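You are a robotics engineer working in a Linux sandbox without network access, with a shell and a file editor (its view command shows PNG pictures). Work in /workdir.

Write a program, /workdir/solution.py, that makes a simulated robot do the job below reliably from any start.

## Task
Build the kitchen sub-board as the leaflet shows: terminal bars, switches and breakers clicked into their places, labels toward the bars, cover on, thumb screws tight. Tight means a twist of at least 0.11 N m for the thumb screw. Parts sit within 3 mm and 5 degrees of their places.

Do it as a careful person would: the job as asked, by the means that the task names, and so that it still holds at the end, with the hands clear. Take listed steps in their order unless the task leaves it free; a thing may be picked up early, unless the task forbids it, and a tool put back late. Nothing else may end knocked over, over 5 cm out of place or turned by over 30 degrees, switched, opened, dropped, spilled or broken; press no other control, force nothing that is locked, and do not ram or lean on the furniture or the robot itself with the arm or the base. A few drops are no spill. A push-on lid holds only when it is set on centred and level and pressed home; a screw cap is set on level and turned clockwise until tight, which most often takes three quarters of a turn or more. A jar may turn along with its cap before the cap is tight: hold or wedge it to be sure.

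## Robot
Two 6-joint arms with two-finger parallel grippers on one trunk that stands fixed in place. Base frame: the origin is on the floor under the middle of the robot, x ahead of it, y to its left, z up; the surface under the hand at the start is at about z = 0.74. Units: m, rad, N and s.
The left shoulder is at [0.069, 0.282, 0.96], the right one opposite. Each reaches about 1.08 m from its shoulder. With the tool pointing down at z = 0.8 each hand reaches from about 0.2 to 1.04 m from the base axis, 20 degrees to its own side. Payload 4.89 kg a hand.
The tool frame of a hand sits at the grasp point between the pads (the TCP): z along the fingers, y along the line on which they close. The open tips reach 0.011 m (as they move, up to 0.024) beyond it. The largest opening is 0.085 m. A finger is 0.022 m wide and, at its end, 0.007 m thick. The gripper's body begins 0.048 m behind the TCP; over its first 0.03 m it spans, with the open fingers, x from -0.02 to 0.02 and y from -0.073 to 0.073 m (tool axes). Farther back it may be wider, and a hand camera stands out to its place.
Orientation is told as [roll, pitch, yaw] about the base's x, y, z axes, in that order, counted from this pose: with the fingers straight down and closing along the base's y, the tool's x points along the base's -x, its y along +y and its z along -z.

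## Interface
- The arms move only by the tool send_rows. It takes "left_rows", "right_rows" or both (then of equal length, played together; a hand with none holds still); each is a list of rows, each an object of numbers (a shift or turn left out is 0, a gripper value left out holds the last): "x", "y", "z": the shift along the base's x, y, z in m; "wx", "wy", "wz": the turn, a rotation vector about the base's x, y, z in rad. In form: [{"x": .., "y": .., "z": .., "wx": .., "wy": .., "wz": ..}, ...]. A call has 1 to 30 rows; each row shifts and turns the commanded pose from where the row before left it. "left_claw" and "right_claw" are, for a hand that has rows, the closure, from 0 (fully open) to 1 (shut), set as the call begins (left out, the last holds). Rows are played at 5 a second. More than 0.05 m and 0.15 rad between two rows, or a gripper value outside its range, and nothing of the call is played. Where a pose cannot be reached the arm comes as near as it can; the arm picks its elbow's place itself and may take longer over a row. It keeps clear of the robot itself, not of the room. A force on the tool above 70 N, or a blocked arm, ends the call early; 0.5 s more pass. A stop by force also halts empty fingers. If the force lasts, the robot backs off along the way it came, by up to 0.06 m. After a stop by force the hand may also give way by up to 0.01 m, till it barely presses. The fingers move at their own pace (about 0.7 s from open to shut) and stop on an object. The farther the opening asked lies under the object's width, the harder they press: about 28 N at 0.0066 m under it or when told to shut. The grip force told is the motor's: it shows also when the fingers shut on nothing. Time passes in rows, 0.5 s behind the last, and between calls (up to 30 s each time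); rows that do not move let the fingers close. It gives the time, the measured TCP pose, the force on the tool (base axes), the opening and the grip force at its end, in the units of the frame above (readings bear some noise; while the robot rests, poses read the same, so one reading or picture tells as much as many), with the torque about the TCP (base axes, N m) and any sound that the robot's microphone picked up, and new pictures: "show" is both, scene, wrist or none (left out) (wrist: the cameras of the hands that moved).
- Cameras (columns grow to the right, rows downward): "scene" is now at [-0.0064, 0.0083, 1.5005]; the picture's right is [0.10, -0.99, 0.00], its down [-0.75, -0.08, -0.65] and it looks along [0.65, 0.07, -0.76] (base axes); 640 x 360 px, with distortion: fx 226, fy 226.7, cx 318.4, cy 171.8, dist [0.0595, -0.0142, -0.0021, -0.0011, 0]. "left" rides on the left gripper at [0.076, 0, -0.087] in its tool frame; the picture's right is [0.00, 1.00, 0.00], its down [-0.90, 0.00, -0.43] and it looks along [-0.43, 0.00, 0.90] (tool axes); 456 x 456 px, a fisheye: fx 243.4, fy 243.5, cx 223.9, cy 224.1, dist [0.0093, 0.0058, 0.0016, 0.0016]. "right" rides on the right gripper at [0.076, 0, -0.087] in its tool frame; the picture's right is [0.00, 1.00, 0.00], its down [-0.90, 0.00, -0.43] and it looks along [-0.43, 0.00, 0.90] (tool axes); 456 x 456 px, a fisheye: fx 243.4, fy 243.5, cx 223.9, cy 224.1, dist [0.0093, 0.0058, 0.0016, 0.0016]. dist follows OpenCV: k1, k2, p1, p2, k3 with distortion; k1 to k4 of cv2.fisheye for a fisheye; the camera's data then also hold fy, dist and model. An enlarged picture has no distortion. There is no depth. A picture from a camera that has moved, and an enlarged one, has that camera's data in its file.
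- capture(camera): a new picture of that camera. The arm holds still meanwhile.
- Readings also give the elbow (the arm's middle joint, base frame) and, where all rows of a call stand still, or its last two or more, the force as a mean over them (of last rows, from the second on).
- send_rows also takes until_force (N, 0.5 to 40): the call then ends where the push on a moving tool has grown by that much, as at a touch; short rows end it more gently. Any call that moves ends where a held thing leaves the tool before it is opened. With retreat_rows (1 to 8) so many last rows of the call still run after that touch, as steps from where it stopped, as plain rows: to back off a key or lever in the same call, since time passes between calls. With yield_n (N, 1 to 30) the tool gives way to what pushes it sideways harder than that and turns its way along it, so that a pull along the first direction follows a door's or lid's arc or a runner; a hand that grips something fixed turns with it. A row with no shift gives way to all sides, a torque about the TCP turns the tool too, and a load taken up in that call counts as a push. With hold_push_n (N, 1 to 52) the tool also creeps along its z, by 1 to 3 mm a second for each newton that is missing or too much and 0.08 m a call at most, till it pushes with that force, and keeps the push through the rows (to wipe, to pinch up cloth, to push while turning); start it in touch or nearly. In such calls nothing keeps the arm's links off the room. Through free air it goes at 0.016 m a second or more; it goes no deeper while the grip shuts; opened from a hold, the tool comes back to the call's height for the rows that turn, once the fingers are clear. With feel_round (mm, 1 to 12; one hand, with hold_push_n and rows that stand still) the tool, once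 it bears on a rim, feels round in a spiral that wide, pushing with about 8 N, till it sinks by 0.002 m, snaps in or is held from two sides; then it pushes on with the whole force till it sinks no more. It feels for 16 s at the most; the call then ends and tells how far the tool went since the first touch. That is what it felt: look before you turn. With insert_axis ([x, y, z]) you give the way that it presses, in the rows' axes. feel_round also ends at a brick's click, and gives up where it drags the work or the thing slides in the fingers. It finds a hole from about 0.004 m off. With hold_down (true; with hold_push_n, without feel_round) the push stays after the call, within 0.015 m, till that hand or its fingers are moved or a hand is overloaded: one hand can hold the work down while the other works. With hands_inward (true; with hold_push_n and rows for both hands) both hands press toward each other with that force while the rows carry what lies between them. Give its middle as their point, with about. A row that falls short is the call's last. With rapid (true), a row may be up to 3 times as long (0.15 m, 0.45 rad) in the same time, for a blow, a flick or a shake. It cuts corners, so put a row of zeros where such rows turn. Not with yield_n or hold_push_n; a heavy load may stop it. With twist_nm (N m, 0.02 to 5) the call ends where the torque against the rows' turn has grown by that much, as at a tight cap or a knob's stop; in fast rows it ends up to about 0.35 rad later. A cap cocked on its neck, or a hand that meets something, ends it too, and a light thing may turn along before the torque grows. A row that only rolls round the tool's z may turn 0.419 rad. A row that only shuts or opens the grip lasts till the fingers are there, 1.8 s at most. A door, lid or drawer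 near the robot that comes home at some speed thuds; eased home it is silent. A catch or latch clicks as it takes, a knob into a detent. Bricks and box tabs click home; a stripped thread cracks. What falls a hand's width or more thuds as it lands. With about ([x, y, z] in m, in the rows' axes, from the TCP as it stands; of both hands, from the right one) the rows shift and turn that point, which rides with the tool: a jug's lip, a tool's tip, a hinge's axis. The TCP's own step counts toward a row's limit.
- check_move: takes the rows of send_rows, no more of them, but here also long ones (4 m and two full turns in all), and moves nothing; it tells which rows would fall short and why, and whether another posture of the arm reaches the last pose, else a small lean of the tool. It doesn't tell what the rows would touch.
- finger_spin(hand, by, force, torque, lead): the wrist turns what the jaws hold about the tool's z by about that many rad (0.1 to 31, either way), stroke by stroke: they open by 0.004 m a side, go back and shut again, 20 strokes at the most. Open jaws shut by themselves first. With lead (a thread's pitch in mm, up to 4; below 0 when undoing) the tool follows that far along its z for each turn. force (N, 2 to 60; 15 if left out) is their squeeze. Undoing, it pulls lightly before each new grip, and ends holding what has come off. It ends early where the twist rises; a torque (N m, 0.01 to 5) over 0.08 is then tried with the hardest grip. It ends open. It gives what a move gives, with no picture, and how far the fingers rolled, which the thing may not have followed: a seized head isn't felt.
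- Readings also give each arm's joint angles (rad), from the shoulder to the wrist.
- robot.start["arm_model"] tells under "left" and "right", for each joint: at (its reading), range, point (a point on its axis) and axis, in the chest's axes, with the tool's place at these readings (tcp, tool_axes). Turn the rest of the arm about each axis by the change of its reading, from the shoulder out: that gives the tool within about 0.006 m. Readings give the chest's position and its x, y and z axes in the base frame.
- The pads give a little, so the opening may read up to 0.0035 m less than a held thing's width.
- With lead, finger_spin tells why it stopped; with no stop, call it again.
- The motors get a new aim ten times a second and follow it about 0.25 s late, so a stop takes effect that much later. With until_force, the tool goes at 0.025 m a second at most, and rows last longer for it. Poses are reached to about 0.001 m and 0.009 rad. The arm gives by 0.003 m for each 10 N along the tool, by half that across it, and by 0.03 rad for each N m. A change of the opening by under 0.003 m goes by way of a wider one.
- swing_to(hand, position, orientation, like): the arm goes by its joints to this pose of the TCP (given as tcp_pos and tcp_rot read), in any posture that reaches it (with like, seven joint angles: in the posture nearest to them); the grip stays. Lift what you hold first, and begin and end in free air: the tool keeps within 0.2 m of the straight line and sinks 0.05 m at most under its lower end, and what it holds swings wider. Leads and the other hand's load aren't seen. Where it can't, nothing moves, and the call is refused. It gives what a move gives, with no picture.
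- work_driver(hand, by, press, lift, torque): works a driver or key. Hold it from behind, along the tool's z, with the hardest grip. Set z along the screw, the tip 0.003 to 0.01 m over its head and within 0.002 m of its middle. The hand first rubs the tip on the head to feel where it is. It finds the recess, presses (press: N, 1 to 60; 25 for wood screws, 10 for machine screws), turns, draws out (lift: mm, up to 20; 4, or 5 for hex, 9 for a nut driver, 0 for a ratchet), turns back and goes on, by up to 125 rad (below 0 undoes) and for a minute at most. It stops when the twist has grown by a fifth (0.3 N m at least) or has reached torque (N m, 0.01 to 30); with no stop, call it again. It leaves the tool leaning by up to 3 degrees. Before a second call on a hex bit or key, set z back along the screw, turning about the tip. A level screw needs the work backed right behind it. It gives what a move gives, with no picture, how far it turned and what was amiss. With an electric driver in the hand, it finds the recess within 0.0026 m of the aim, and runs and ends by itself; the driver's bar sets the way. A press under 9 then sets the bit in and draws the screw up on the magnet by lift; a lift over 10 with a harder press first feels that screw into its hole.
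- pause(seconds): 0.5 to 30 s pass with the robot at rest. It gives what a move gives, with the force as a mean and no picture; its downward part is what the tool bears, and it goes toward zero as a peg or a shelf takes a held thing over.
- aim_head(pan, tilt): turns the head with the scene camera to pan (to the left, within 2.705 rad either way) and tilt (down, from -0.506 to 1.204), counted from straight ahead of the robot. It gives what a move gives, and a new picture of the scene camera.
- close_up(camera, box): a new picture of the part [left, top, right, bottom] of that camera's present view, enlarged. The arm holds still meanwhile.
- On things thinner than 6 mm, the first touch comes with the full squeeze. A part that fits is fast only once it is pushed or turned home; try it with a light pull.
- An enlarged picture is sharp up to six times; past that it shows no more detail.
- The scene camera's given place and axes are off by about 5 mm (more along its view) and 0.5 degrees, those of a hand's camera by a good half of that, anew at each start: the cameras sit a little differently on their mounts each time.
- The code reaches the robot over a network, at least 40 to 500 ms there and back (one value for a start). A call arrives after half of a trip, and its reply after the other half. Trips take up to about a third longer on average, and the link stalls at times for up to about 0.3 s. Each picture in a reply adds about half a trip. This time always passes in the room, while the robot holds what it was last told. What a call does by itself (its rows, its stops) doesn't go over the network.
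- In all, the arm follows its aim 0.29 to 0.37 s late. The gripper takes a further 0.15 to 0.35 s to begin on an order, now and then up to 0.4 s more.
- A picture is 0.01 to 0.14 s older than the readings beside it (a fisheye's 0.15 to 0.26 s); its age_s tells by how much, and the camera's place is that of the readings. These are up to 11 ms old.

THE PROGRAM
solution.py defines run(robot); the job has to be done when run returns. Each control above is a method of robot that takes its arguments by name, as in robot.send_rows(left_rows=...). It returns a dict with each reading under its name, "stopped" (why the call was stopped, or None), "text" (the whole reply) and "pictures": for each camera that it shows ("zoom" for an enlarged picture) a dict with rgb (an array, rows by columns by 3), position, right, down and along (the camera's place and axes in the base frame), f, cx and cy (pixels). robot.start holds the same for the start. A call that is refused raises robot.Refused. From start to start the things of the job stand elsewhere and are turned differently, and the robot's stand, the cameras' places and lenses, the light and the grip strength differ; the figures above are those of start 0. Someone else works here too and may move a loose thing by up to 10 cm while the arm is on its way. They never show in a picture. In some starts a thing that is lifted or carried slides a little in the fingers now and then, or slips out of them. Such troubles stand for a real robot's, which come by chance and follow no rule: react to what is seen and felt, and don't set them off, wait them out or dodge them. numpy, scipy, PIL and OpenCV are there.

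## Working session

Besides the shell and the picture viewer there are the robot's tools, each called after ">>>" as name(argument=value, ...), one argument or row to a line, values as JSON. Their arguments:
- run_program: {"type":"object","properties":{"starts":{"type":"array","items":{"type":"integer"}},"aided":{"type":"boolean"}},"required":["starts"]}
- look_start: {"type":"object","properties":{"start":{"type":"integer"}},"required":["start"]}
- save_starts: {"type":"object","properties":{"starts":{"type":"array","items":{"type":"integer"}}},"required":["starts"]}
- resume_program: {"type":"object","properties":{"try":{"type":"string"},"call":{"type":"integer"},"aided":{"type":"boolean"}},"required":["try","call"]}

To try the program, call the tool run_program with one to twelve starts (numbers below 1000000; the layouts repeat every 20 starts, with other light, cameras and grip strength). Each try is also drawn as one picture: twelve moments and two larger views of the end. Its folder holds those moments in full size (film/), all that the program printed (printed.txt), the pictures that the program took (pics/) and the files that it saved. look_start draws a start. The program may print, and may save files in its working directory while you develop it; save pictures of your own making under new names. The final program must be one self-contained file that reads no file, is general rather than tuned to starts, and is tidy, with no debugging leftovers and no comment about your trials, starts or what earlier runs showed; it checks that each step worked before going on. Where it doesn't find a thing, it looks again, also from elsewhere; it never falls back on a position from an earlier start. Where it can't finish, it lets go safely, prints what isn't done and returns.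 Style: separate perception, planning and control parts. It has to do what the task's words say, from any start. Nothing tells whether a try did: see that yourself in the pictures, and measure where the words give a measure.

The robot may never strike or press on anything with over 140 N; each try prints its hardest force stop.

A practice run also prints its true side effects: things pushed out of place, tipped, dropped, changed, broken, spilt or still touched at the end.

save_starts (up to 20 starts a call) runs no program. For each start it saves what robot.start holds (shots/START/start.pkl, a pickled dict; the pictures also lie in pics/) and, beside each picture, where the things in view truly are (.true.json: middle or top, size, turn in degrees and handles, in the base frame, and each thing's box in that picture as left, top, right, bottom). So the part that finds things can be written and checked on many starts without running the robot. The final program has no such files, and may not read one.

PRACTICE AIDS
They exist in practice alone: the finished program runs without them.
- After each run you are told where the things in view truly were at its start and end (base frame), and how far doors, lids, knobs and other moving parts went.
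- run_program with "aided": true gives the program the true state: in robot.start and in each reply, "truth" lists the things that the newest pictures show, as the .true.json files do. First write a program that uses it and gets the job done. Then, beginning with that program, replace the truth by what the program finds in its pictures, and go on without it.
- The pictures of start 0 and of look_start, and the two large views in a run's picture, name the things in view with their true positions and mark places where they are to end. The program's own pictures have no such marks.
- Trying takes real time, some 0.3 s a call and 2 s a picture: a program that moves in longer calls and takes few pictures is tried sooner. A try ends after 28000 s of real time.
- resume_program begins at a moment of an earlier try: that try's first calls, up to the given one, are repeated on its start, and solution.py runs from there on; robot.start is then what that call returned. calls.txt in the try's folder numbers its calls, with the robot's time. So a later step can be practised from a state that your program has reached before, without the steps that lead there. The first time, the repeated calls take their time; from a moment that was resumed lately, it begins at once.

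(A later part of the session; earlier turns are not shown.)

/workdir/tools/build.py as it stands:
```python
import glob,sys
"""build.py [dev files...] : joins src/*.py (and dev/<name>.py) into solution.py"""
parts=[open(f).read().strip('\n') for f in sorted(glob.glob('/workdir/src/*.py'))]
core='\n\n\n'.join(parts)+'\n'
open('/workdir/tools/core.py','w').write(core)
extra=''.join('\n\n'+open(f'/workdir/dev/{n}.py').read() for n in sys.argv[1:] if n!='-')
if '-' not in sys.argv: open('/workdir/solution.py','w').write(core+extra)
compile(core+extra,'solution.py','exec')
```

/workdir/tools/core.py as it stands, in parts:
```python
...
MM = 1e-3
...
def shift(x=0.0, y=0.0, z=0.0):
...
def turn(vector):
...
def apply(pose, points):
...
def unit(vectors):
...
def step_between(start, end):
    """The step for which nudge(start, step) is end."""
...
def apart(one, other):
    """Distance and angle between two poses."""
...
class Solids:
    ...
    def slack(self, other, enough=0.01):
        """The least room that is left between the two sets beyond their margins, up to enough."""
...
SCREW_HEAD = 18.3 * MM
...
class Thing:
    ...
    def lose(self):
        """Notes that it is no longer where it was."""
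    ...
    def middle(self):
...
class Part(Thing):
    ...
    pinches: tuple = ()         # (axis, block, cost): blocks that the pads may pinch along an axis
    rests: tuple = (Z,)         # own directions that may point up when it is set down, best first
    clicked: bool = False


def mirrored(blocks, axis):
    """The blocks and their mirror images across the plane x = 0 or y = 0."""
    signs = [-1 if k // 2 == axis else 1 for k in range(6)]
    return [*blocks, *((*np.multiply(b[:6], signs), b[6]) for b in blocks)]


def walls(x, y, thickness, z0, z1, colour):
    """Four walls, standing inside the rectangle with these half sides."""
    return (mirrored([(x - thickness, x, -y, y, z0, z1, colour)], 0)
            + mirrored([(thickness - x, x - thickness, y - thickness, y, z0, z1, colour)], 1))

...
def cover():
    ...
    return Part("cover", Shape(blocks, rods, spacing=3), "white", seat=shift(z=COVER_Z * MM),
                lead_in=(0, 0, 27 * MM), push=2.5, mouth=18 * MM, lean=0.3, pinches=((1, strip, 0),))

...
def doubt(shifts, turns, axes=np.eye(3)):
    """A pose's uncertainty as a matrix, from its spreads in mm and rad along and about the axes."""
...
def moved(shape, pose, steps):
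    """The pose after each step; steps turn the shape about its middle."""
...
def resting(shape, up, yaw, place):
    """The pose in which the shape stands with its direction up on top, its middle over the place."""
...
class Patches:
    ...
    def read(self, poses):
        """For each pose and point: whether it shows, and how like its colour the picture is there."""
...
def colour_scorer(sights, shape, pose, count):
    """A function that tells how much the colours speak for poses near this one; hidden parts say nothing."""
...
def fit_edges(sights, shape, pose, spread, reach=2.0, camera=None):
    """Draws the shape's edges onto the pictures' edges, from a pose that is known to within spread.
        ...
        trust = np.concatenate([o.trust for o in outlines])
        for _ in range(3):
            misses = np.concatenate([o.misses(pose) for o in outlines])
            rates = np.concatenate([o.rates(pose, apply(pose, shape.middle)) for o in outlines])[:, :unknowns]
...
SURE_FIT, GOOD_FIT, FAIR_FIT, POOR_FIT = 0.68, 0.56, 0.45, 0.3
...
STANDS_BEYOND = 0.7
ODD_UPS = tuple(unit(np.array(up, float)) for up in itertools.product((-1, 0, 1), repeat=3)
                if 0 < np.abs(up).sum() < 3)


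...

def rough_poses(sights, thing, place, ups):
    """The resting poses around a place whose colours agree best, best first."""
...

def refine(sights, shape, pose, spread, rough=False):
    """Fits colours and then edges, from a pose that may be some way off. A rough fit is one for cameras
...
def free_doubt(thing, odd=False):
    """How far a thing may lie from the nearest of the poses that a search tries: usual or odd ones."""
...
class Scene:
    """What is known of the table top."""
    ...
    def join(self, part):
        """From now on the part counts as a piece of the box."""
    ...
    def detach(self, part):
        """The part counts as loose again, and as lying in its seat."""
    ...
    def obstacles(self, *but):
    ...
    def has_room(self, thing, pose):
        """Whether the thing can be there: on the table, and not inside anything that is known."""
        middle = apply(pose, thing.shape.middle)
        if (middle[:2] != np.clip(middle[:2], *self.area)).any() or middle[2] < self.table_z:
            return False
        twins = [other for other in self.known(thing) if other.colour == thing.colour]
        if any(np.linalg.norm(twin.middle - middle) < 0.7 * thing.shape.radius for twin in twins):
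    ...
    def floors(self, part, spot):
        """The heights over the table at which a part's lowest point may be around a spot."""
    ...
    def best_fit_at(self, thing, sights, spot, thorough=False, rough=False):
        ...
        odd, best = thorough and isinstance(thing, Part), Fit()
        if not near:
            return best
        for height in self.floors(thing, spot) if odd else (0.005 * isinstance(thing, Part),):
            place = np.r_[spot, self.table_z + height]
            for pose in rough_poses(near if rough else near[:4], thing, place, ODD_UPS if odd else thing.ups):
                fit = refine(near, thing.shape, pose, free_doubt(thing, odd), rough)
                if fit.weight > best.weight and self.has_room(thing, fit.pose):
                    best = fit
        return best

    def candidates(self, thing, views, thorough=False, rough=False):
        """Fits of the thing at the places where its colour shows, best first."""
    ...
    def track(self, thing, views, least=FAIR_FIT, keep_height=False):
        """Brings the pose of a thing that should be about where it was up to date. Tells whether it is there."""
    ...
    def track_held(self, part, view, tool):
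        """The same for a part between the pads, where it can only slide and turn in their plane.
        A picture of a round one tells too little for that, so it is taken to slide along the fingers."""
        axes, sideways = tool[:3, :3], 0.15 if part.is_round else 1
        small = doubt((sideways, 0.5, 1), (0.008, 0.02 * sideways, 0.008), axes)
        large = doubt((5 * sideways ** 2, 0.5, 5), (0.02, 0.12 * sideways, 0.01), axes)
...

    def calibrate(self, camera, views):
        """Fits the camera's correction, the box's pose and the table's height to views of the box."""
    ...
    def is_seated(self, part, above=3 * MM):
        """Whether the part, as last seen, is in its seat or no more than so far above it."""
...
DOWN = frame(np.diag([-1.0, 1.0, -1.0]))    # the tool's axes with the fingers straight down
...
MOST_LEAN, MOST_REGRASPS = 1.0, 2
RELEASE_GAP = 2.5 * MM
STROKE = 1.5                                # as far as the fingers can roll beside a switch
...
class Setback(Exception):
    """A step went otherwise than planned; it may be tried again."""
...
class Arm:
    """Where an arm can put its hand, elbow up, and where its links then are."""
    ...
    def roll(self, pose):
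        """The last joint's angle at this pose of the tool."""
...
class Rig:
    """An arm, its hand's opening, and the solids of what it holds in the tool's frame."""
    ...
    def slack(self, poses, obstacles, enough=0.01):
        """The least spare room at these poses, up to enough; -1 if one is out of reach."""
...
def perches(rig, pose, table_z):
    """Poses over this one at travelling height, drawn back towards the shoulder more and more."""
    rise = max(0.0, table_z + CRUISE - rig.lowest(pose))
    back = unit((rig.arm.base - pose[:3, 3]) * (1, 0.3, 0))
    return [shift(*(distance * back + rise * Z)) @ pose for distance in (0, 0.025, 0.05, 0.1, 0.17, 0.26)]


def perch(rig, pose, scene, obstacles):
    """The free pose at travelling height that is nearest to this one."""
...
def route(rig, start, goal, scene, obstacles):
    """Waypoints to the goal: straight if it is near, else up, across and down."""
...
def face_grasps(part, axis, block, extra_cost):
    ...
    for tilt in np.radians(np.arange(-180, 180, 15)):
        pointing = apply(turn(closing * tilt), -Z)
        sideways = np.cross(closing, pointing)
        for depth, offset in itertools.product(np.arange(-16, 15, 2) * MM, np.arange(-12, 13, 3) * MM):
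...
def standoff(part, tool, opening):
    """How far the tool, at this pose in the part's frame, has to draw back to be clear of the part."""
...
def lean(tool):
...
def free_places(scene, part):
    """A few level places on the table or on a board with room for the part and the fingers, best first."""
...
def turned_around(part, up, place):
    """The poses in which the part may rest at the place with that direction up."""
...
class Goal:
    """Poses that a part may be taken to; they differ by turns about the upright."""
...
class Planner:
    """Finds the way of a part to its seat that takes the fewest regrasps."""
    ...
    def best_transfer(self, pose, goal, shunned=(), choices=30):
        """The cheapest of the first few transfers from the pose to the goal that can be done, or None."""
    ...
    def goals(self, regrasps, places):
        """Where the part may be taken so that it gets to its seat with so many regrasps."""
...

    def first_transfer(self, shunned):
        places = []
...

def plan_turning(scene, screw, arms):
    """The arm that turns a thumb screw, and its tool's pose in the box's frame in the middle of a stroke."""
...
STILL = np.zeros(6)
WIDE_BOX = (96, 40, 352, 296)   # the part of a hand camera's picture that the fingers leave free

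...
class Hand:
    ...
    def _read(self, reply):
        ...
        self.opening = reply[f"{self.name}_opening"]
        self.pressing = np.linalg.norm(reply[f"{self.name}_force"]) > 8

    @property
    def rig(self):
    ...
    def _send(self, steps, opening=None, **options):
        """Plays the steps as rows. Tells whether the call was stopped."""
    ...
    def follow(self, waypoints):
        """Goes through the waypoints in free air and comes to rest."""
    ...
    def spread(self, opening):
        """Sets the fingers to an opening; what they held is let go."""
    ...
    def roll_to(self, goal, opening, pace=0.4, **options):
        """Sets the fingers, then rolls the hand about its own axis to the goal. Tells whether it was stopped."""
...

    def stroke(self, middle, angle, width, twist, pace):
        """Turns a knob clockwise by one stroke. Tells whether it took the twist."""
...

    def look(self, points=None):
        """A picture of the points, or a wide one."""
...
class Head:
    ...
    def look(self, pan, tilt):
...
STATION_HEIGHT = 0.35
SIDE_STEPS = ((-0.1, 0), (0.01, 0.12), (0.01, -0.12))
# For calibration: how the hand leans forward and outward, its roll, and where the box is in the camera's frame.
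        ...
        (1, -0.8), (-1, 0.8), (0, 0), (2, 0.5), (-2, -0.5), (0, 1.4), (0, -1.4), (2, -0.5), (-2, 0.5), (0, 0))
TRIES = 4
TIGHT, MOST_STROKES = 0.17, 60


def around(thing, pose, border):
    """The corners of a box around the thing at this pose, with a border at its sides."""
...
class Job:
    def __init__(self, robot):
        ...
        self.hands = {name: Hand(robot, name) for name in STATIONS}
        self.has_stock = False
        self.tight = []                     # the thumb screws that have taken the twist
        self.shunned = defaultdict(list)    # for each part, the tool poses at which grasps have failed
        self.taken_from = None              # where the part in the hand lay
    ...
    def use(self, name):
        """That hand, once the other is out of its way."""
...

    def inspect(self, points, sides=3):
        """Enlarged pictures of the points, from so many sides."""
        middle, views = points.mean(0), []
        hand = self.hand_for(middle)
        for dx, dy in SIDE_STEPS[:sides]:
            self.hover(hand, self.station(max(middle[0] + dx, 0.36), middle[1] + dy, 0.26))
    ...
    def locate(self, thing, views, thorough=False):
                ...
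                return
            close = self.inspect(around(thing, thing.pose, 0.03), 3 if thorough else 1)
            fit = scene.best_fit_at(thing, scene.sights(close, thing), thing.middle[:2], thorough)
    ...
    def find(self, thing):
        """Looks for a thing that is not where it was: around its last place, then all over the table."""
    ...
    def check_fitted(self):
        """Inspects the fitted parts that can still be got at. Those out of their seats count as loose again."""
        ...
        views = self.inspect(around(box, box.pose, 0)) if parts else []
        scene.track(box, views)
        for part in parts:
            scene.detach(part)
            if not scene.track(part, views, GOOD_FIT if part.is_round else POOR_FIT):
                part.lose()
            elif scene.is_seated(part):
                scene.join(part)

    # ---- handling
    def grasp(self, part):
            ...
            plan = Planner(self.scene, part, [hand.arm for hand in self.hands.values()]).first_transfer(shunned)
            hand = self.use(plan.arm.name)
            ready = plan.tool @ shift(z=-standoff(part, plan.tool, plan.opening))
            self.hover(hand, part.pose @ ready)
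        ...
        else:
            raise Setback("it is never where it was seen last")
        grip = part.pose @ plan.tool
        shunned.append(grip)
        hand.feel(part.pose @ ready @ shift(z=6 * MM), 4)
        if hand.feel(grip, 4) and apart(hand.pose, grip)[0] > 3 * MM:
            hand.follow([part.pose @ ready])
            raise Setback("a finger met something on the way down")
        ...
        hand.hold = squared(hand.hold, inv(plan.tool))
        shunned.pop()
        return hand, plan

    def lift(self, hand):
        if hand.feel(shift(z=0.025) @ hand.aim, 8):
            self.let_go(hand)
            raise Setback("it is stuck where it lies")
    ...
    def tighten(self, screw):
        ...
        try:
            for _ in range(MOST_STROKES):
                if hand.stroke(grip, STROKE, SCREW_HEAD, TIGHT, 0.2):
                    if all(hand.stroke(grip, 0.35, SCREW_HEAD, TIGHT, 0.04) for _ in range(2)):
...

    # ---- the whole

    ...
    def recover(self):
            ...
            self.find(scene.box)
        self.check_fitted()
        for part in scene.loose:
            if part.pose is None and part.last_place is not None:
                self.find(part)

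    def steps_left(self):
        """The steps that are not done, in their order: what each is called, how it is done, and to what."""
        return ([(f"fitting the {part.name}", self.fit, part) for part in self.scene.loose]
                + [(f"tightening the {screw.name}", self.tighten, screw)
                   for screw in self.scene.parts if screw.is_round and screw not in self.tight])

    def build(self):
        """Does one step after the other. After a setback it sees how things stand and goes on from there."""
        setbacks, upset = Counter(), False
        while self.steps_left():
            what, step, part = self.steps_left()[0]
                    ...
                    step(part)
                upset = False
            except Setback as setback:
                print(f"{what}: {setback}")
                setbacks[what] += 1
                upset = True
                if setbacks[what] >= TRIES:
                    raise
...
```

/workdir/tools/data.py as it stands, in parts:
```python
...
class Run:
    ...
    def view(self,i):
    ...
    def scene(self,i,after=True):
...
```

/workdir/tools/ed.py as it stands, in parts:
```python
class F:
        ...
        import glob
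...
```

```bash
cd /workdir; export OMP_NUM_THREADS=1 OPENBLAS_NUM_THREADS=1; cp -r src src_026; PYTHONPATH=tools python - <<'E'
from ed import F
with F('b') as r:
    r('''    rests: tuple = (Z,)         # own directions that may point up when it is set down, best first
    clicked: bool = False
''','''    rests: tuple = (Z,)         # own directions that may point up when it is set down, best first
    tumbles: bool = True        # whether it may land any way up when it falls
    clicked: bool = False

    @property
    def odd_ups(self):
        """Own directions that may point up after a fall, but for those that look the same."""
        ups = [np.array(up, float) for up in itertools.product((-1, 0, 1), repeat=3) if 0 < np.abs(up).sum() < 3]
        if not self.tumbles:
            ups = [Z + 0.3 * unit(up * (1, 1, 0)) for up in ups if up[2] == 0 or up[2] == np.abs(up).sum()]
        if self.symmetry > 1:
            ups = [up for up in ups if tuple(up[:2]) >= (0, 0) and not (self.is_round and up[1])]
        return [unit(up) for up in ups]
''')
    r('''mouth=18 * MM, lean=0.3, pinches=((1, strip, 0),))''','''mouth=18 * MM, lean=0.3, pinches=((1, strip, 0),),
                tumbles=False)''')
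with F('d') as r:
    r('''ODD_UPS = tuple(unit(np.array(up, float)) for up in itertools.product((-1, 0, 1), repeat=3)
                if 0 < np.abs(up).sum() < 3)
''','')
    r.between('def rough_poses(','def refine(','''def rough_poses(sights, thing, places, ups, coarse=False):
    """The resting poses around the places whose colours agree best, best first."""
    shape = thing.shape
    span = np.linspace(-0.45, 0.45, 7 if coarse else 11) * shape.radius
    steps = np.array([(x, y, 0, 0, 0, 0) for x in span for y in span])
    guesses = []
    for place, up in itertools.product(places, ups):
        turns = np.pi * 2 / (thing.symmetry if abs(up[2]) > 0.99 else 1)
        for yaw in np.arange(0, turns, np.pi / (9 if coarse else 15)):
            pose = resting(shape, up, yaw, place)
            poses = moved(shape, pose, steps)
            scores = colour_scorer(sights, shape, pose, 200)(poses)
            guesses.append((scores.max(), poses[scores.argmax()]))
    chosen = []
    for _, pose in sorted(guesses, key=lambda guess: -guess[0]):
        if len(chosen) < 4 + 3 * coarse and all(apart(pose, other)[1] > 0.5 for other in chosen):
            chosen.append(pose)
    return chosen


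''')
    r.between('''        if not near:
            return best
''','''    def candidates(''','''        if not near:
            return best
        heights = self.floors(thing, spot) if odd else (0.005 * isinstance(thing, Part),)
        places = [np.r_[spot, self.table_z + height] for height in heights]
        for pose in rough_poses(near if rough else near[:4], thing, places, thing.odd_ups if odd else thing.ups, odd):
            fit = refine(near, thing.shape, pose, free_doubt(thing, odd), rough)
            if fit.weight > best.weight and self.has_room(thing, fit.pose):
                best = fit
        return best

''')
    r('''        if (middle[:2] != np.clip(middle[:2], *self.area)).any() or middle[2] < self.table_z:
            return False
''','''        sunk = self.table_z - apply(pose, thing.shape.corners)[:, 2].min() if isinstance(thing, Part) else 0
        if (middle[:2] != np.clip(middle[:2], *self.area)).any() or middle[2] < self.table_z or sunk > 7 * MM:
            return False
''')
    r('''        A picture of a round one tells too little for that, so it is taken to slide along the fingers."""
        axes, sideways = tool[:3, :3], 0.15 if part.is_round else 1
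''','''        A picture of a round one tells too little for that, so it is taken to slide downward."""
        closing, sideways = tool[:3, 1], 0.15 if part.is_round else 1
        level = unit(np.cross(closing, Z))
        axes = np.column_stack([level, closing, np.cross(level, closing)])
''')
    r('''    def calibrate(self, camera, views):''','''    def review(self, part, views):
        """Lets a fitted part count as loose again if the views show plainly that it is out of its seat."""
        self.detach(part)
        sights = self.sights(views, part)
        seated = fit_edges(sights, part.shape, part.pose, doubt(0.7, 0.015), reach=1.5)
        if seated.seen > 0.4 and seated.merit < SURE_FIT:
            other = refine(sights, part.shape, part.pose, free_doubt(part))
            if other.merit > max(seated.merit + 0.1, GOOD_FIT):
                part.pose = other.pose
            elif seated.merit < (FAIR_FIT if part.is_round else POOR_FIT):
                part.lose()
        if self.is_seated(part):
            self.join(part)

    def calibrate(self, camera, views):''')
with F('e') as r:
    r('''        pointing = apply(turn(closing * tilt), -Z)
''','''        pointing = apply(turn(closing * tilt), -Z if axis < 2 else -Y)
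''')
    r('''    """Poses over this one at travelling height, drawn back towards the shoulder more and more."""''','''    """Poses over this one at travelling height, drawn back towards the shoulder more and more, or else away."""''')
    r('''    return [shift(*(distance * back + rise * Z)) @ pose for distance in (0, 0.025, 0.05, 0.1, 0.17, 0.26)]''',
      '''    return [shift(*(distance * back + rise * Z)) @ pose
            for distance in (0, 0.025, 0.05, 0.1, 0.17, 0.26, -0.06, -0.14)]''')
    r.between('''    def first_transfer(self, shunned):''','''def plan_turning''','''    def _all_goals(self):
        """The goals from the best on. The last ones only bring the part into the open, any way up."""
        yield self.seat
        places = free_places(self.scene, self.part)
        for regrasps in range(1, MOST_REGRASPS + 1):
            yield from self.goals(regrasps, places)
        for place, up in itertools.product(places[:2], (Z, X, -X, Y, -Y, -Z)):
            yield Goal(turned_around(self.part, up, place))

    def first_transfer(self, shunned):
        for goal in self._all_goals():
            transfer = self.best_transfer(self.part.pose, goal, shunned)
            if transfer:
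                return transfer
        raise Setback("there is no way to grasp it")


''')
with F('f') as r:
    r('''WIDE_BOX = (96''','''# Twists in N m: one that shows a screw to be tight in spite of the reading's noise, and one that leaves no doubt.
TIGHT, FIRM = 0.125, 0.18
WIDE_BOX = (96''')
    r('''        self.pressing = np.linalg.norm(reply[f"{self.name}_force"]) > 8
''','''        self.pressing = np.linalg.norm(reply[f"{self.name}_force"]) > 8
        self.twist = -self.pose[:3, 2] @ reply[f"{self.name}_wrist_torque"]     # against a clockwise turn
''')
    r.between('''    def stroke(self, middle''','''    def look(self, points=None)''','''    def stroke(self, middle, width):
        """Turns a knob clockwise by one stroke. Tells whether it resists."""
        self.roll_to(middle @ turn(-Z * STROKE / 2), width + 2 * RELEASE_GAP)
        return self.roll_to(middle @ turn(Z * STROKE / 2), 0.0, 0.2, twist_nm=FIRM) or self.twist > 0.7 * TIGHT

    def wring(self, middle, width, step=0.06):
        """One stroke in small steps, until the twist is firm or the fingers have slipped round the knob.
        Returns the greatest twist that lasted for some steps."""
        self.roll_to(middle @ turn(-Z * STROKE / 2), width + 2 * RELEASE_GAP)
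        self._send([STILL] * 2, 0.0)
        twists, lasting = [0.0] * 3, 0.0
        for _ in range(int(STROKE / step)):
            self._send([np.r_[0, 0, 0, middle[:3, 2] * step]])
            twists.append(self.twist)
            lasting = max(lasting, np.mean(twists[-4:]))
            if lasting > FIRM:
                break
        return lasting

''')
with F('g') as r:
    r('''TRIES = 4
TIGHT, MOST_STROKES = 0.17, 60
''','''TRIES = 4
MOST_STROKES, MOST_WRINGS = 60, 6
''')
    r('''self.inspect(around(thing, thing.pose, 0.03), 3 if thorough else 1)''','''self.inspect(around(thing, thing.pose, 0.03))''')
    r('''    def inspect(self, points, sides=3):
        """Enlarged pictures of the points, from so many sides."""''','''    def inspect(self, points):
        """Enlarged pictures of the points, from several sides."""''')
    r('''SIDE_STEPS[:sides]''','''SIDE_STEPS''')
    r('''        scene.track(box, views)
        for part in parts:
            scene.detach(part)
            if not scene.track(part, views, GOOD_FIT if part.is_round else POOR_FIT):
                part.lose()
            elif scene.is_seated(part):
                scene.join(part)
''','''        scene.track(box, views)
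        for part in parts:
            scene.review(part, views)
''')
    r('''            hand = self.use(plan.arm.name)
            ready = plan.tool''','''            shunned.append(part.pose @ plan.tool)
            hand = self.use(plan.arm.name)
            ready = plan.tool''')
    r('''                    break
        else:
            raise Setback("it is never where it was seen last")
        grip = part.pose @ plan.tool
        shunned.append(grip)
''','''                    break
            shunned.pop()
        else:
            raise Setback("it is never where it was seen last")
        grip = part.pose @ plan.tool
''')
    r('''            for _ in range(3):
                if not plan.to_seat:''','''            for _ in range(MOST_REGRASPS + 2):
                if not plan.to_seat:''')
    r.between('''        try:
            for _ in range(MOST_STROKES):''','''    # ---- the whole''','''        twist = self.run_down(hand, grip)
        hand.spread(SCREW_HEAD + 2 * RELEASE_GAP)
        hand.follow([shift(z=0.03) @ hand.aim])
        if twist < TIGHT:
            raise Setback("it does not get tight")
        print(f"The {screw.name} is tight at {twist:.2f} N m.")
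        self.tight.append(screw)

    @staticmethod
    def run_down(hand, grip):
        """Turns a screw until it bears a firm twist, or a tight one twice in a row. Returns the twist that it bore."""
        twists = [0.0]
        for _ in range(MOST_STROKES):
            if hand.stroke(grip, SCREW_HEAD):
                twists.append(hand.wring(grip, SCREW_HEAD))
                if twists[-1] > FIRM or min(twists[-2:]) >= TIGHT or len(twists) > MOST_WRINGS:
                    break
        return twists[-1]

''')
    r('''        self.check_fitted()
        for part in scene.loose:
            if part.pose is None and part.last_place is not None:
                self.find(part)
''','''        self.find_lost()
        self.check_fitted()
        self.find_lost()

    def find_lost(self):
        for part in self.scene.loose:
            if part.pose is None and part.last_place is not None:
                self.find(part)
''')
    r('''        """The steps that are not done, in their order: what each is called, how it is done, and to what."""
        return ([(f"fitting the {part.name}", self.fit, part) for part in self.scene.loose]
                + [(f"tightening the {screw.name}", self.tighten, screw)
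                   for screw in self.scene.parts if screw.is_round and screw not in self.tight])
''','''        """The steps that are not done, in their order: what each is called, how it is done, and to what.
        The screws may be tightened in any order, so they take turns after setbacks."""
        fitting = [(f"fitting the {part.name}", self.fit, part) for part in self.scene.loose]
        tightening = [(f"tightening the {screw.name}", self.tighten, screw)
                      for screw in self.scene.parts if screw.is_round and screw not in self.tight]
        return fitting + sorted(tightening, key=lambda step: self.setbacks[step[0]])
''')
    r('''        setbacks, upset = Counter(), False
''','''        upset = False
''')
    r('''                setbacks[what] += 1
                upset = True
                if setbacks[what] >= TRIES:''','''                self.setbacks[what] += 1
                upset = True
                if self.setbacks[what] >= TRIES:''')
    r('''        self.has_stock = False
''','''        self.has_stock = False
        self.setbacks = Counter()           # for each step
''')
E
python tools/build.py -; python tools/names.py; cd tools; cat > t3.py <<'E'
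from t2 import *
print([len(p.odd_ups) for p in Scene().parts])
for r,n,name in ((601,121,'green'),(619,707,'first thumb'),(601,977,'first thumb'),(605,141,'green')):
    R=Run('../runs/026_start%d'%r); s=at(R,n); p=part(s,name); arms=[Arm('left'),Arm('right')]; t0=time.time()
    try:
        t=Planner(s,p,arms).first_transfer([]); tool=p.pose@t.tool
        print(r,t.arm.name,t.width,t.target[:3,3],t.target[2,:3],lean(tool),lean(t.target@t.tool),t.arm.roll(tool),round(time.time()-t0))
        rig=Rig(t.arm,0.085); ob=s.obstacles(); ready=tool@shift(z=-standoff(p,t.tool,t.opening)); start=shift(0.55,0.2*t.arm.side,1.0)@DOWN
        top=perch(rig,ready,s,ob); print('  perch',top[:3,3],ready[:3,3],rig.slack([top],ob),t.arm.roll(top)); route(rig,start,top,s,ob); print('  ok1'); route(Rig(t.arm,t.opening),top,ready,s,ob); print('  ok2')
    except Setback as e: print(r,e,round(time.time()-t0))
E
python t3.py
```

```text
undefined set()
unused []
long []
[10, 10, 18, 18, 18, 18, 18, 18, 9, 5, 5]
601 left 0.0257 [ 0.41 -0.11  0.75] [0. 1. 0.] 0.04917607487327222 0.0 -1.1523572469272447 28
  perch [0.53 0.19 0.88] [0.53 0.19 0.79] 0.01 -1.152464335796554
  ok1
  ok2
619 right 0.0184 [ 0.54 -0.07  0.78] [ 0.  0. -1.] 0.5214992151999804 0.5235987755982987 0.8269704349530704 100
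  perch [ 0.53 -0.    0.88] [ 0.53 -0.    0.79] 0.01 0.8498094636688381
  ok1
  ok2
601 right 0.0184 [ 0.4  -0.02  0.75] [-0.87  0.5   0.  ] 0.7829069378185036 0.7853981633990189 -0.11437537025685392 11
  perch [0.31 0.03 0.88] [ 0.26 -0.    0.78] 0.01 -0.07985169715608934
  ok1
  ok2
605 left 0.0596 [0.7  0.08 0.74] [0. 0. 1.] 0.78565803363703 0.7853981633974484 2.6909811308502163 4
  perch [0.69 0.06 0.88] [0.71 0.06 0.78] 0.01 2.7053370604789033
  ok1
  ok2
```

```bash
cd /workdir; export OMP_NUM_THREADS=1 OPENBLAS_NUM_THREADS=1; PYTHONPATH=tools python - <<'E'
from ed import F
with F('g') as r:
    r('''        twist = self.run_down(hand, grip)
        hand.spread(SCREW_HEAD + 2 * RELEASE_GAP)
        hand.follow([shift(z=0.03) @ hand.aim])
''','''        try:
            twist = self.run_down(hand, grip)
        finally:
            hand.spread(SCREW_HEAD + 2 * RELEASE_GAP)
            hand.follow([shift(z=0.03) @ hand.aim])
''')
E
python tools/build.py -; cd tools; cat > t4.py <<'E'
from t2 import *
for r in map(int,sys.argv[1:]):
    R=Run('../runs/026_start%d'%r); n=int(next(l for l in open(R.d+'/log.txt') if 'DROP cover' in l).split()[0])
    idx=[i for i,v in enumerate(R.V) if v['n']>n][:11]; s=R.scene(idx[0],False); p=part(s,'cover'); p.lose(); V=[R.view(i) for i in idx]
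    T=R.truth(idx[-1])['cover'][0]; print(r,idx[-3:],T['centre'],T['yaw'],T['tilt'],[q.name[:4] for q in s.fitted])
    b=s.box.pose; print('  box',s.track(s.box,V[:8]),step_between(b,s.box.pose)*1e3)
    for th in (False,True):
        t0=time.time(); c=s.candidates(p,V[8:],th)
        print('  ',th,[(round(f.weight,2),round(f.edges,2),(apply(f.pose,p.shape.middle)-T['centre'])*1e3,round(np.degrees(np.arctan2(f.pose[1,0],f.pose[0,0]))),round(np.degrees(np.arccos(f.pose[2,2])))) for f in c],round(time.time()-t0))
    if c:
        p.pose=c[0].pose
        for q in list(s.fitted): s.review(q,V[8:])
        print('   loose',[q.name[:5] for q in s.loose]); t0=time.time()
        try: t=Planner(s,p,[Arm('left'),Arm('right')]).first_transfer([]); print('   plan',t.to_seat,lean(p.pose@t.tool),lean(t.target@t.tool),round(time.time()-t0))
        except Setback as e: print('  ',e,round(time.time()-t0))
E
python t4.py 605 608 610 > /tmp/a.txt & python t4.py 611 614 > /tmp/b.txt; wait; cat /tmp/a.txt /tmp/b.txt
```

```text
605 [341, 342, 343] [0.444, -0.065, 0.813] 122.0 36 ['gree', 'main', 'trip', 'hob ', 'oven', 'sock', 'ligh']
  box False [0. 0. 0. 0. 0. 0.]
   False [] 11
   True [(np.float64(0.73), np.float64(0.77), array([ 0.06, -0.85, -1.23]), 122, 36)] 18
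   loose ['blue ', 'cover', 'first', 'secon']
   plan True 0.6797354477722981 0.26138138618803947 1
608 [234, 235, 236] [0.51, 0.09, 0.81] -89.0 28 ['blue', 'gree', 'main', 'trip', 'hob ', 'sock', 'ligh']
  box False [0. 0. 0. 0. 0. 0.]
   False [] 6
   True [(np.float64(0.78), np.float64(0.86), array([-0.55, -0.28,  0.96]), -89, 28)] 18
   loose ['oven ', 'cover', 'first', 'secon']
   plan True 0.48760195190555583 0.0012118462316282545 1
610 [225, 226, 227] [0.591, -0.09, 0.826] 10.0 4 ['blue', 'gree', 'main', 'trip', 'hob ', 'oven', 'sock', 'ligh']
  box False [0. 0. 0. 0. 0. 0.]
   False [] 13
   True [(np.float64(0.79), np.float64(0.79), array([-0.09, -0.8 , -1.17]), 9, 5)] 18
   loose ['cover', 'first', 'secon']
   plan True 0.08665561890817618 0.0012758559823348979 1
611 [152, 153, 154] [0.508, -0.031, 0.806] -90.0 29 ['blue', 'gree', 'main', 'trip', 'hob ', 'oven', 'sock', 'ligh']
  box False [0. 0. 0. 0. 0. 0.]
   False [] 8
   True [(np.float64(0.81), np.float64(0.79), array([-1.53,  0.44, -0.06]), -90, 29)] 18
   loose ['cover', 'first', 'secon']
   plan True 0.5070873222530659 0.0015470008875966145 1
614 [168, 169, 170] [0.64, 0.089, 0.827] -88.0 8 ['blue', 'main', 'trip', 'hob ', 'oven', 'sock', 'ligh']
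  box False [0. 0. 0. 0. 0. 0.]
   False [] 9
   True [(np.float64(0.77), np.float64(0.81), array([0.24, 0.26, 0.61]), -88, 8)] 16
   loose ['green', 'cover', 'first', 'secon']
   plan True 0.14101759696691105 0.0016744983418969977 1
```

```bash
cd /workdir; export OMP_NUM_THREADS=1 OPENBLAS_NUM_THREADS=1; PYTHONPATH=tools python - <<'E'
from ed import F
with F('g') as r:
    r.between('''        for thing in (scene.box, *scene.loose):
            if thing.pose is not None and not''','''    def steps_left(self)''','''        large = [part for part in scene.loose if not part.tumbles]     # these may lie on the box and hide it
        for thing in (*large, scene.box, *(part for part in scene.loose if part.tumbles)):
            if thing.pose is None and thing.last_place is None:
                continue
            if thing.pose is None or not scene.track(thing, views, GOOD_FIT if thing.is_round else FAIR_FIT):
                self.find(thing)
        self.check_fitted()

''')
E
python tools/build.py -; python tools/names.py; cd tools; cat > t5.py <<'E'
from t2 import *
for r in map(int,sys.argv[1:]):
    R=Run('../runs/026_start%d'%r); L=open(R.d+'/log.txt').read().split('\n')
    ends=[int(l.split()[0]) for l in L if 'recovered' in l]
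    for n0 in [int(l.split()[0]) for l in L if 'RECOVER' in l]:
        idx=[i for i,v in enumerate(R.V) if v['n']>n0 and not v['load']][8:11]
        e=[n for n in ends if n>n0]
        if len(idx)<3 or not e or any('!!' in l and n0<int(l.split()[0])<e[0] for l in L if l): continue
        s=R.scene(idx[0],False)
        if not s.fitted or any(p.mouth for p in s.fitted): continue
        s2=at(R,e[0])
        for p,q in zip(s.parts,s2.parts):
            if p not in s.fitted: p.pose=q.pose
        V=[R.view(i) for i in idx]; ok=s.track(s.box,V); out=[]; f0=core.fit_edges
        for q in list(s.fitted):
            rec=[]
            def fe(*a,**k): f=f0(*a,**k); rec.append(f); return f
            core.fit_edges=fe; s.review(q,V); core.fit_edges=f0
            out.append('%s%s %.2f/%.1f'%('' if q in s.fitted else 'OUT ',q.name[:3],rec[0].merit,rec[0].seen)+(' o%.2f'%rec[1].merit if len(rec)>1 else ''))
        print(r,n0,ok,'; '.join(out))
E
python t5.py 605 608 610 601 > /tmp/a.txt & python t5.py 611 614 618 619 > /tmp/b.txt; wait; cat /tmp/a.txt /tmp/b.txt
```

```text
undefined set()
unused []
long []
605 90 True blu 0.54/1.0 o0.55
605 141 True blu 0.54/1.0 o0.56
605 222 True blu 0.55/1.0 o0.55
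605 293 True blu 0.54/1.0 o0.54; gre 0.59/1.0 o0.58
605 389 True blu 0.51/1.0 o0.56; gre 0.58/1.0 o0.60; mai 0.73/1.0; tri 0.70/0.9
605 431 True gre 0.57/1.0 o0.60; mai 0.75/1.0; tri 0.72/0.9
605 598 True gre 0.60/1.0 o0.59; mai 0.76/1.0; tri 0.73/0.9
605 704 True gre 0.58/1.0 o0.57; mai 0.76/1.0; tri 0.72/0.9; hob 0.69/0.8; ove 0.70/1.0
605 762 True gre 0.60/1.0 o0.59; mai 0.77/1.0; tri 0.66/0.4; hob 0.65/0.8 o0.62; ove 0.71/1.0
608 149 True blu 0.62/1.0 o0.63; gre 0.66/1.0 o0.63; mai 0.78/1.0
608 218 True blu 0.59/1.0 o0.59; gre 0.65/1.0 o0.66; mai 0.75/1.0; tri 0.75/1.0
608 306 True blu 0.63/1.0 o0.63; gre 0.66/1.0 o0.65; mai 0.74/1.0; tri 0.71/1.0; hob 0.74/1.0
608 426 True blu 0.59/1.0 o0.60; gre 0.60/0.9 o0.62; mai 0.74/1.0; tri 0.71/1.0; hob 0.66/1.0 o0.68; ove 0.54/0.4; soc 0.69/1.0
610 134 True blu 0.62/1.0 o0.63
610 233 True blu 0.61/1.0 o0.62; gre 0.64/1.0 o0.64
610 331 True blu 0.59/1.0 o0.58; gre 0.62/1.0 o0.62; mai 0.74/1.0
610 405 True blu 0.59/1.0 o0.59; gre 0.65/1.0 o0.67; mai 0.75/1.0
610 496 True blu 0.60/1.0 o0.61; gre 0.64/1.0 o0.64; mai 0.73/1.0; tri 0.67/1.0 o0.68; hob 0.73/0.8
610 600 True blu 0.61/1.0 o0.61; gre 0.64/1.0 o0.66; mai 0.72/1.0; tri 0.68/1.0; hob 0.66/0.8 o0.67; ove 0.65/0.7 o0.68; soc 0.69/0.7
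601 90 True blu 0.55/1.0 o0.56
601 121 True blu 0.55/1.0 o0.54
601 145 True blu 0.57/1.0 o0.56
601 223 True blu 0.55/1.0 o0.53; mai 0.78/1.0
601 307 True blu 0.53/1.0 o0.53; mai 0.79/1.0
601 391 True blu 0.54/1.0 o0.54; mai 0.76/1.0; tri 0.71/1.0
601 524 True blu 0.55/1.0 o0.55; mai 0.76/1.0; tri 0.69/1.0; hob 0.71/1.0; ove 0.71/0.9
611 123 True blu 0.63/0.9 o0.63; gre 0.62/1.0 o0.63
611 218 True blu 0.60/1.0 o0.60; gre 0.61/1.0 o0.62; mai 0.75/1.0; tri 0.72/1.0
611 266 True blu 0.60/1.0 o0.62; gre 0.62/1.0 o0.63; mai 0.76/1.0; tri 0.73/1.0
614 135 True blu 0.64/1.0 o0.62
614 169 True blu 0.64/1.0 o0.63
614 194 True blu 0.66/1.0 o0.65
614 233 True blu 0.61/1.0 o0.62
614 365 True blu 0.60/1.0 o0.61; mai 0.72/1.0; tri 0.71/1.0; hob 0.70/1.0; ove 0.73/0.9
618 202 True blu 0.57/1.0 o0.56; gre 0.61/1.0 o0.59; mai 0.72/1.0; tri 0.70/0.9; hob 0.68/0.8; ove 0.70/0.9
619 98 True blu 0.60/1.0 o0.63
619 241 True blu 0.61/1.0 o0.61; gre 0.61/1.0 o0.62; mai 0.76/1.0; tri 0.72/1.0; hob 0.74/1.0
619 289 True blu 0.62/1.0 o0.61; gre 0.62/1.0 o0.62; mai 0.77/1.0; tri 0.71/1.0; hob 0.71/1.0
619 354 True blu 0.60/1.0 o0.60; gre 0.63/1.0 o0.63; mai 0.76/1.0; tri 0.72/1.0; hob 0.71/0.9; ove 0.73/1.0
619 402 True blu 0.58/1.0 o0.58; gre 0.60/1.0 o0.62; mai 0.71/1.0; tri 0.69/1.0; hob 0.67/0.9 o0.67; ove 0.70/1.0
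619 474 True blu 0.60/1.0 o0.61; gre 0.60/1.0 o0.61; mai 0.76/1.0; tri 0.70/1.0; hob 0.70/0.9; ove 0.72/0.8; soc 0.72/0.8
619 517 True blu 0.60/1.0 o0.61; gre 0.62/1.0 o0.63; mai 0.76/1.0; tri 0.71/1.0; hob 0.71/0.9; ove 0.72/0.8; soc 0.71/1.0
619 581 True blu 0.61/1.0 o0.61; gre 0.65/1.0 o0.66; mai 0.77/1.0; tri 0.70/1.0; hob 0.70/0.9; ove 0.73/0.8; soc 0.72/0.8; lig 0.70/1.0
```

```bash
cd /workdir; wc -l src/*.py; grep -n "TRIES" src/*.py; ls runs | tail -20; ls dev tools
```

```text
   233 src/a_geometry.py
   200 src/b_models.py
   380 src/c_perception.py
   310 src/d_scene.py
   402 src/e_planning.py
   184 src/f_control.py
   457 src/g_job.py
  2166 total
src/g_job.py:18:TRIES = 4
src/g_job.py:436:                if self.setbacks[what] >= TRIES:
022_start535
022_start536
022_start537
023_start526
023_start533
023_start536
024_start536
025_start536
026_start601
026_start605
026_start606
026_start608
026_start610
026_start611
026_start613
026_start614
026_start618
026_start619
027_start613
027_start614
dev:
arm1.py
cov1.py
cov2.py
drop.py
log.py
reach.py
res.py
scr.py
strip.py
survey0.py
torq.py

tools:
an1.py
an2.py
ba.py
base.py
build.py
c1.py
c2.py
collect.py
cols.pkl
core.py
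data.py
dbg.py
ed.py
g1.py
g2.py
geo.py
h1.py
lg.sh
mont.py
mz.py
names.py
o0.txt
o1.txt
ortho.py
pal0.py
palfit.py
resume.py
s1.txt
s2.txt
s3.py
s4.py
s5.py
samples0.pkl
samples1.pkl
show.py
stands.py
t1.py
t10.py
t11.py
t12.py
t13.py
t14.py
t15.py
t16.py
t17.py
t18.py
t2.py
t3.py
t4.py
t5.py
t6.py
t7.py
t8.py
t9.py
tab.py
tcal.py
tplan.py
tri.py
truecal.py
tsearch.py
```

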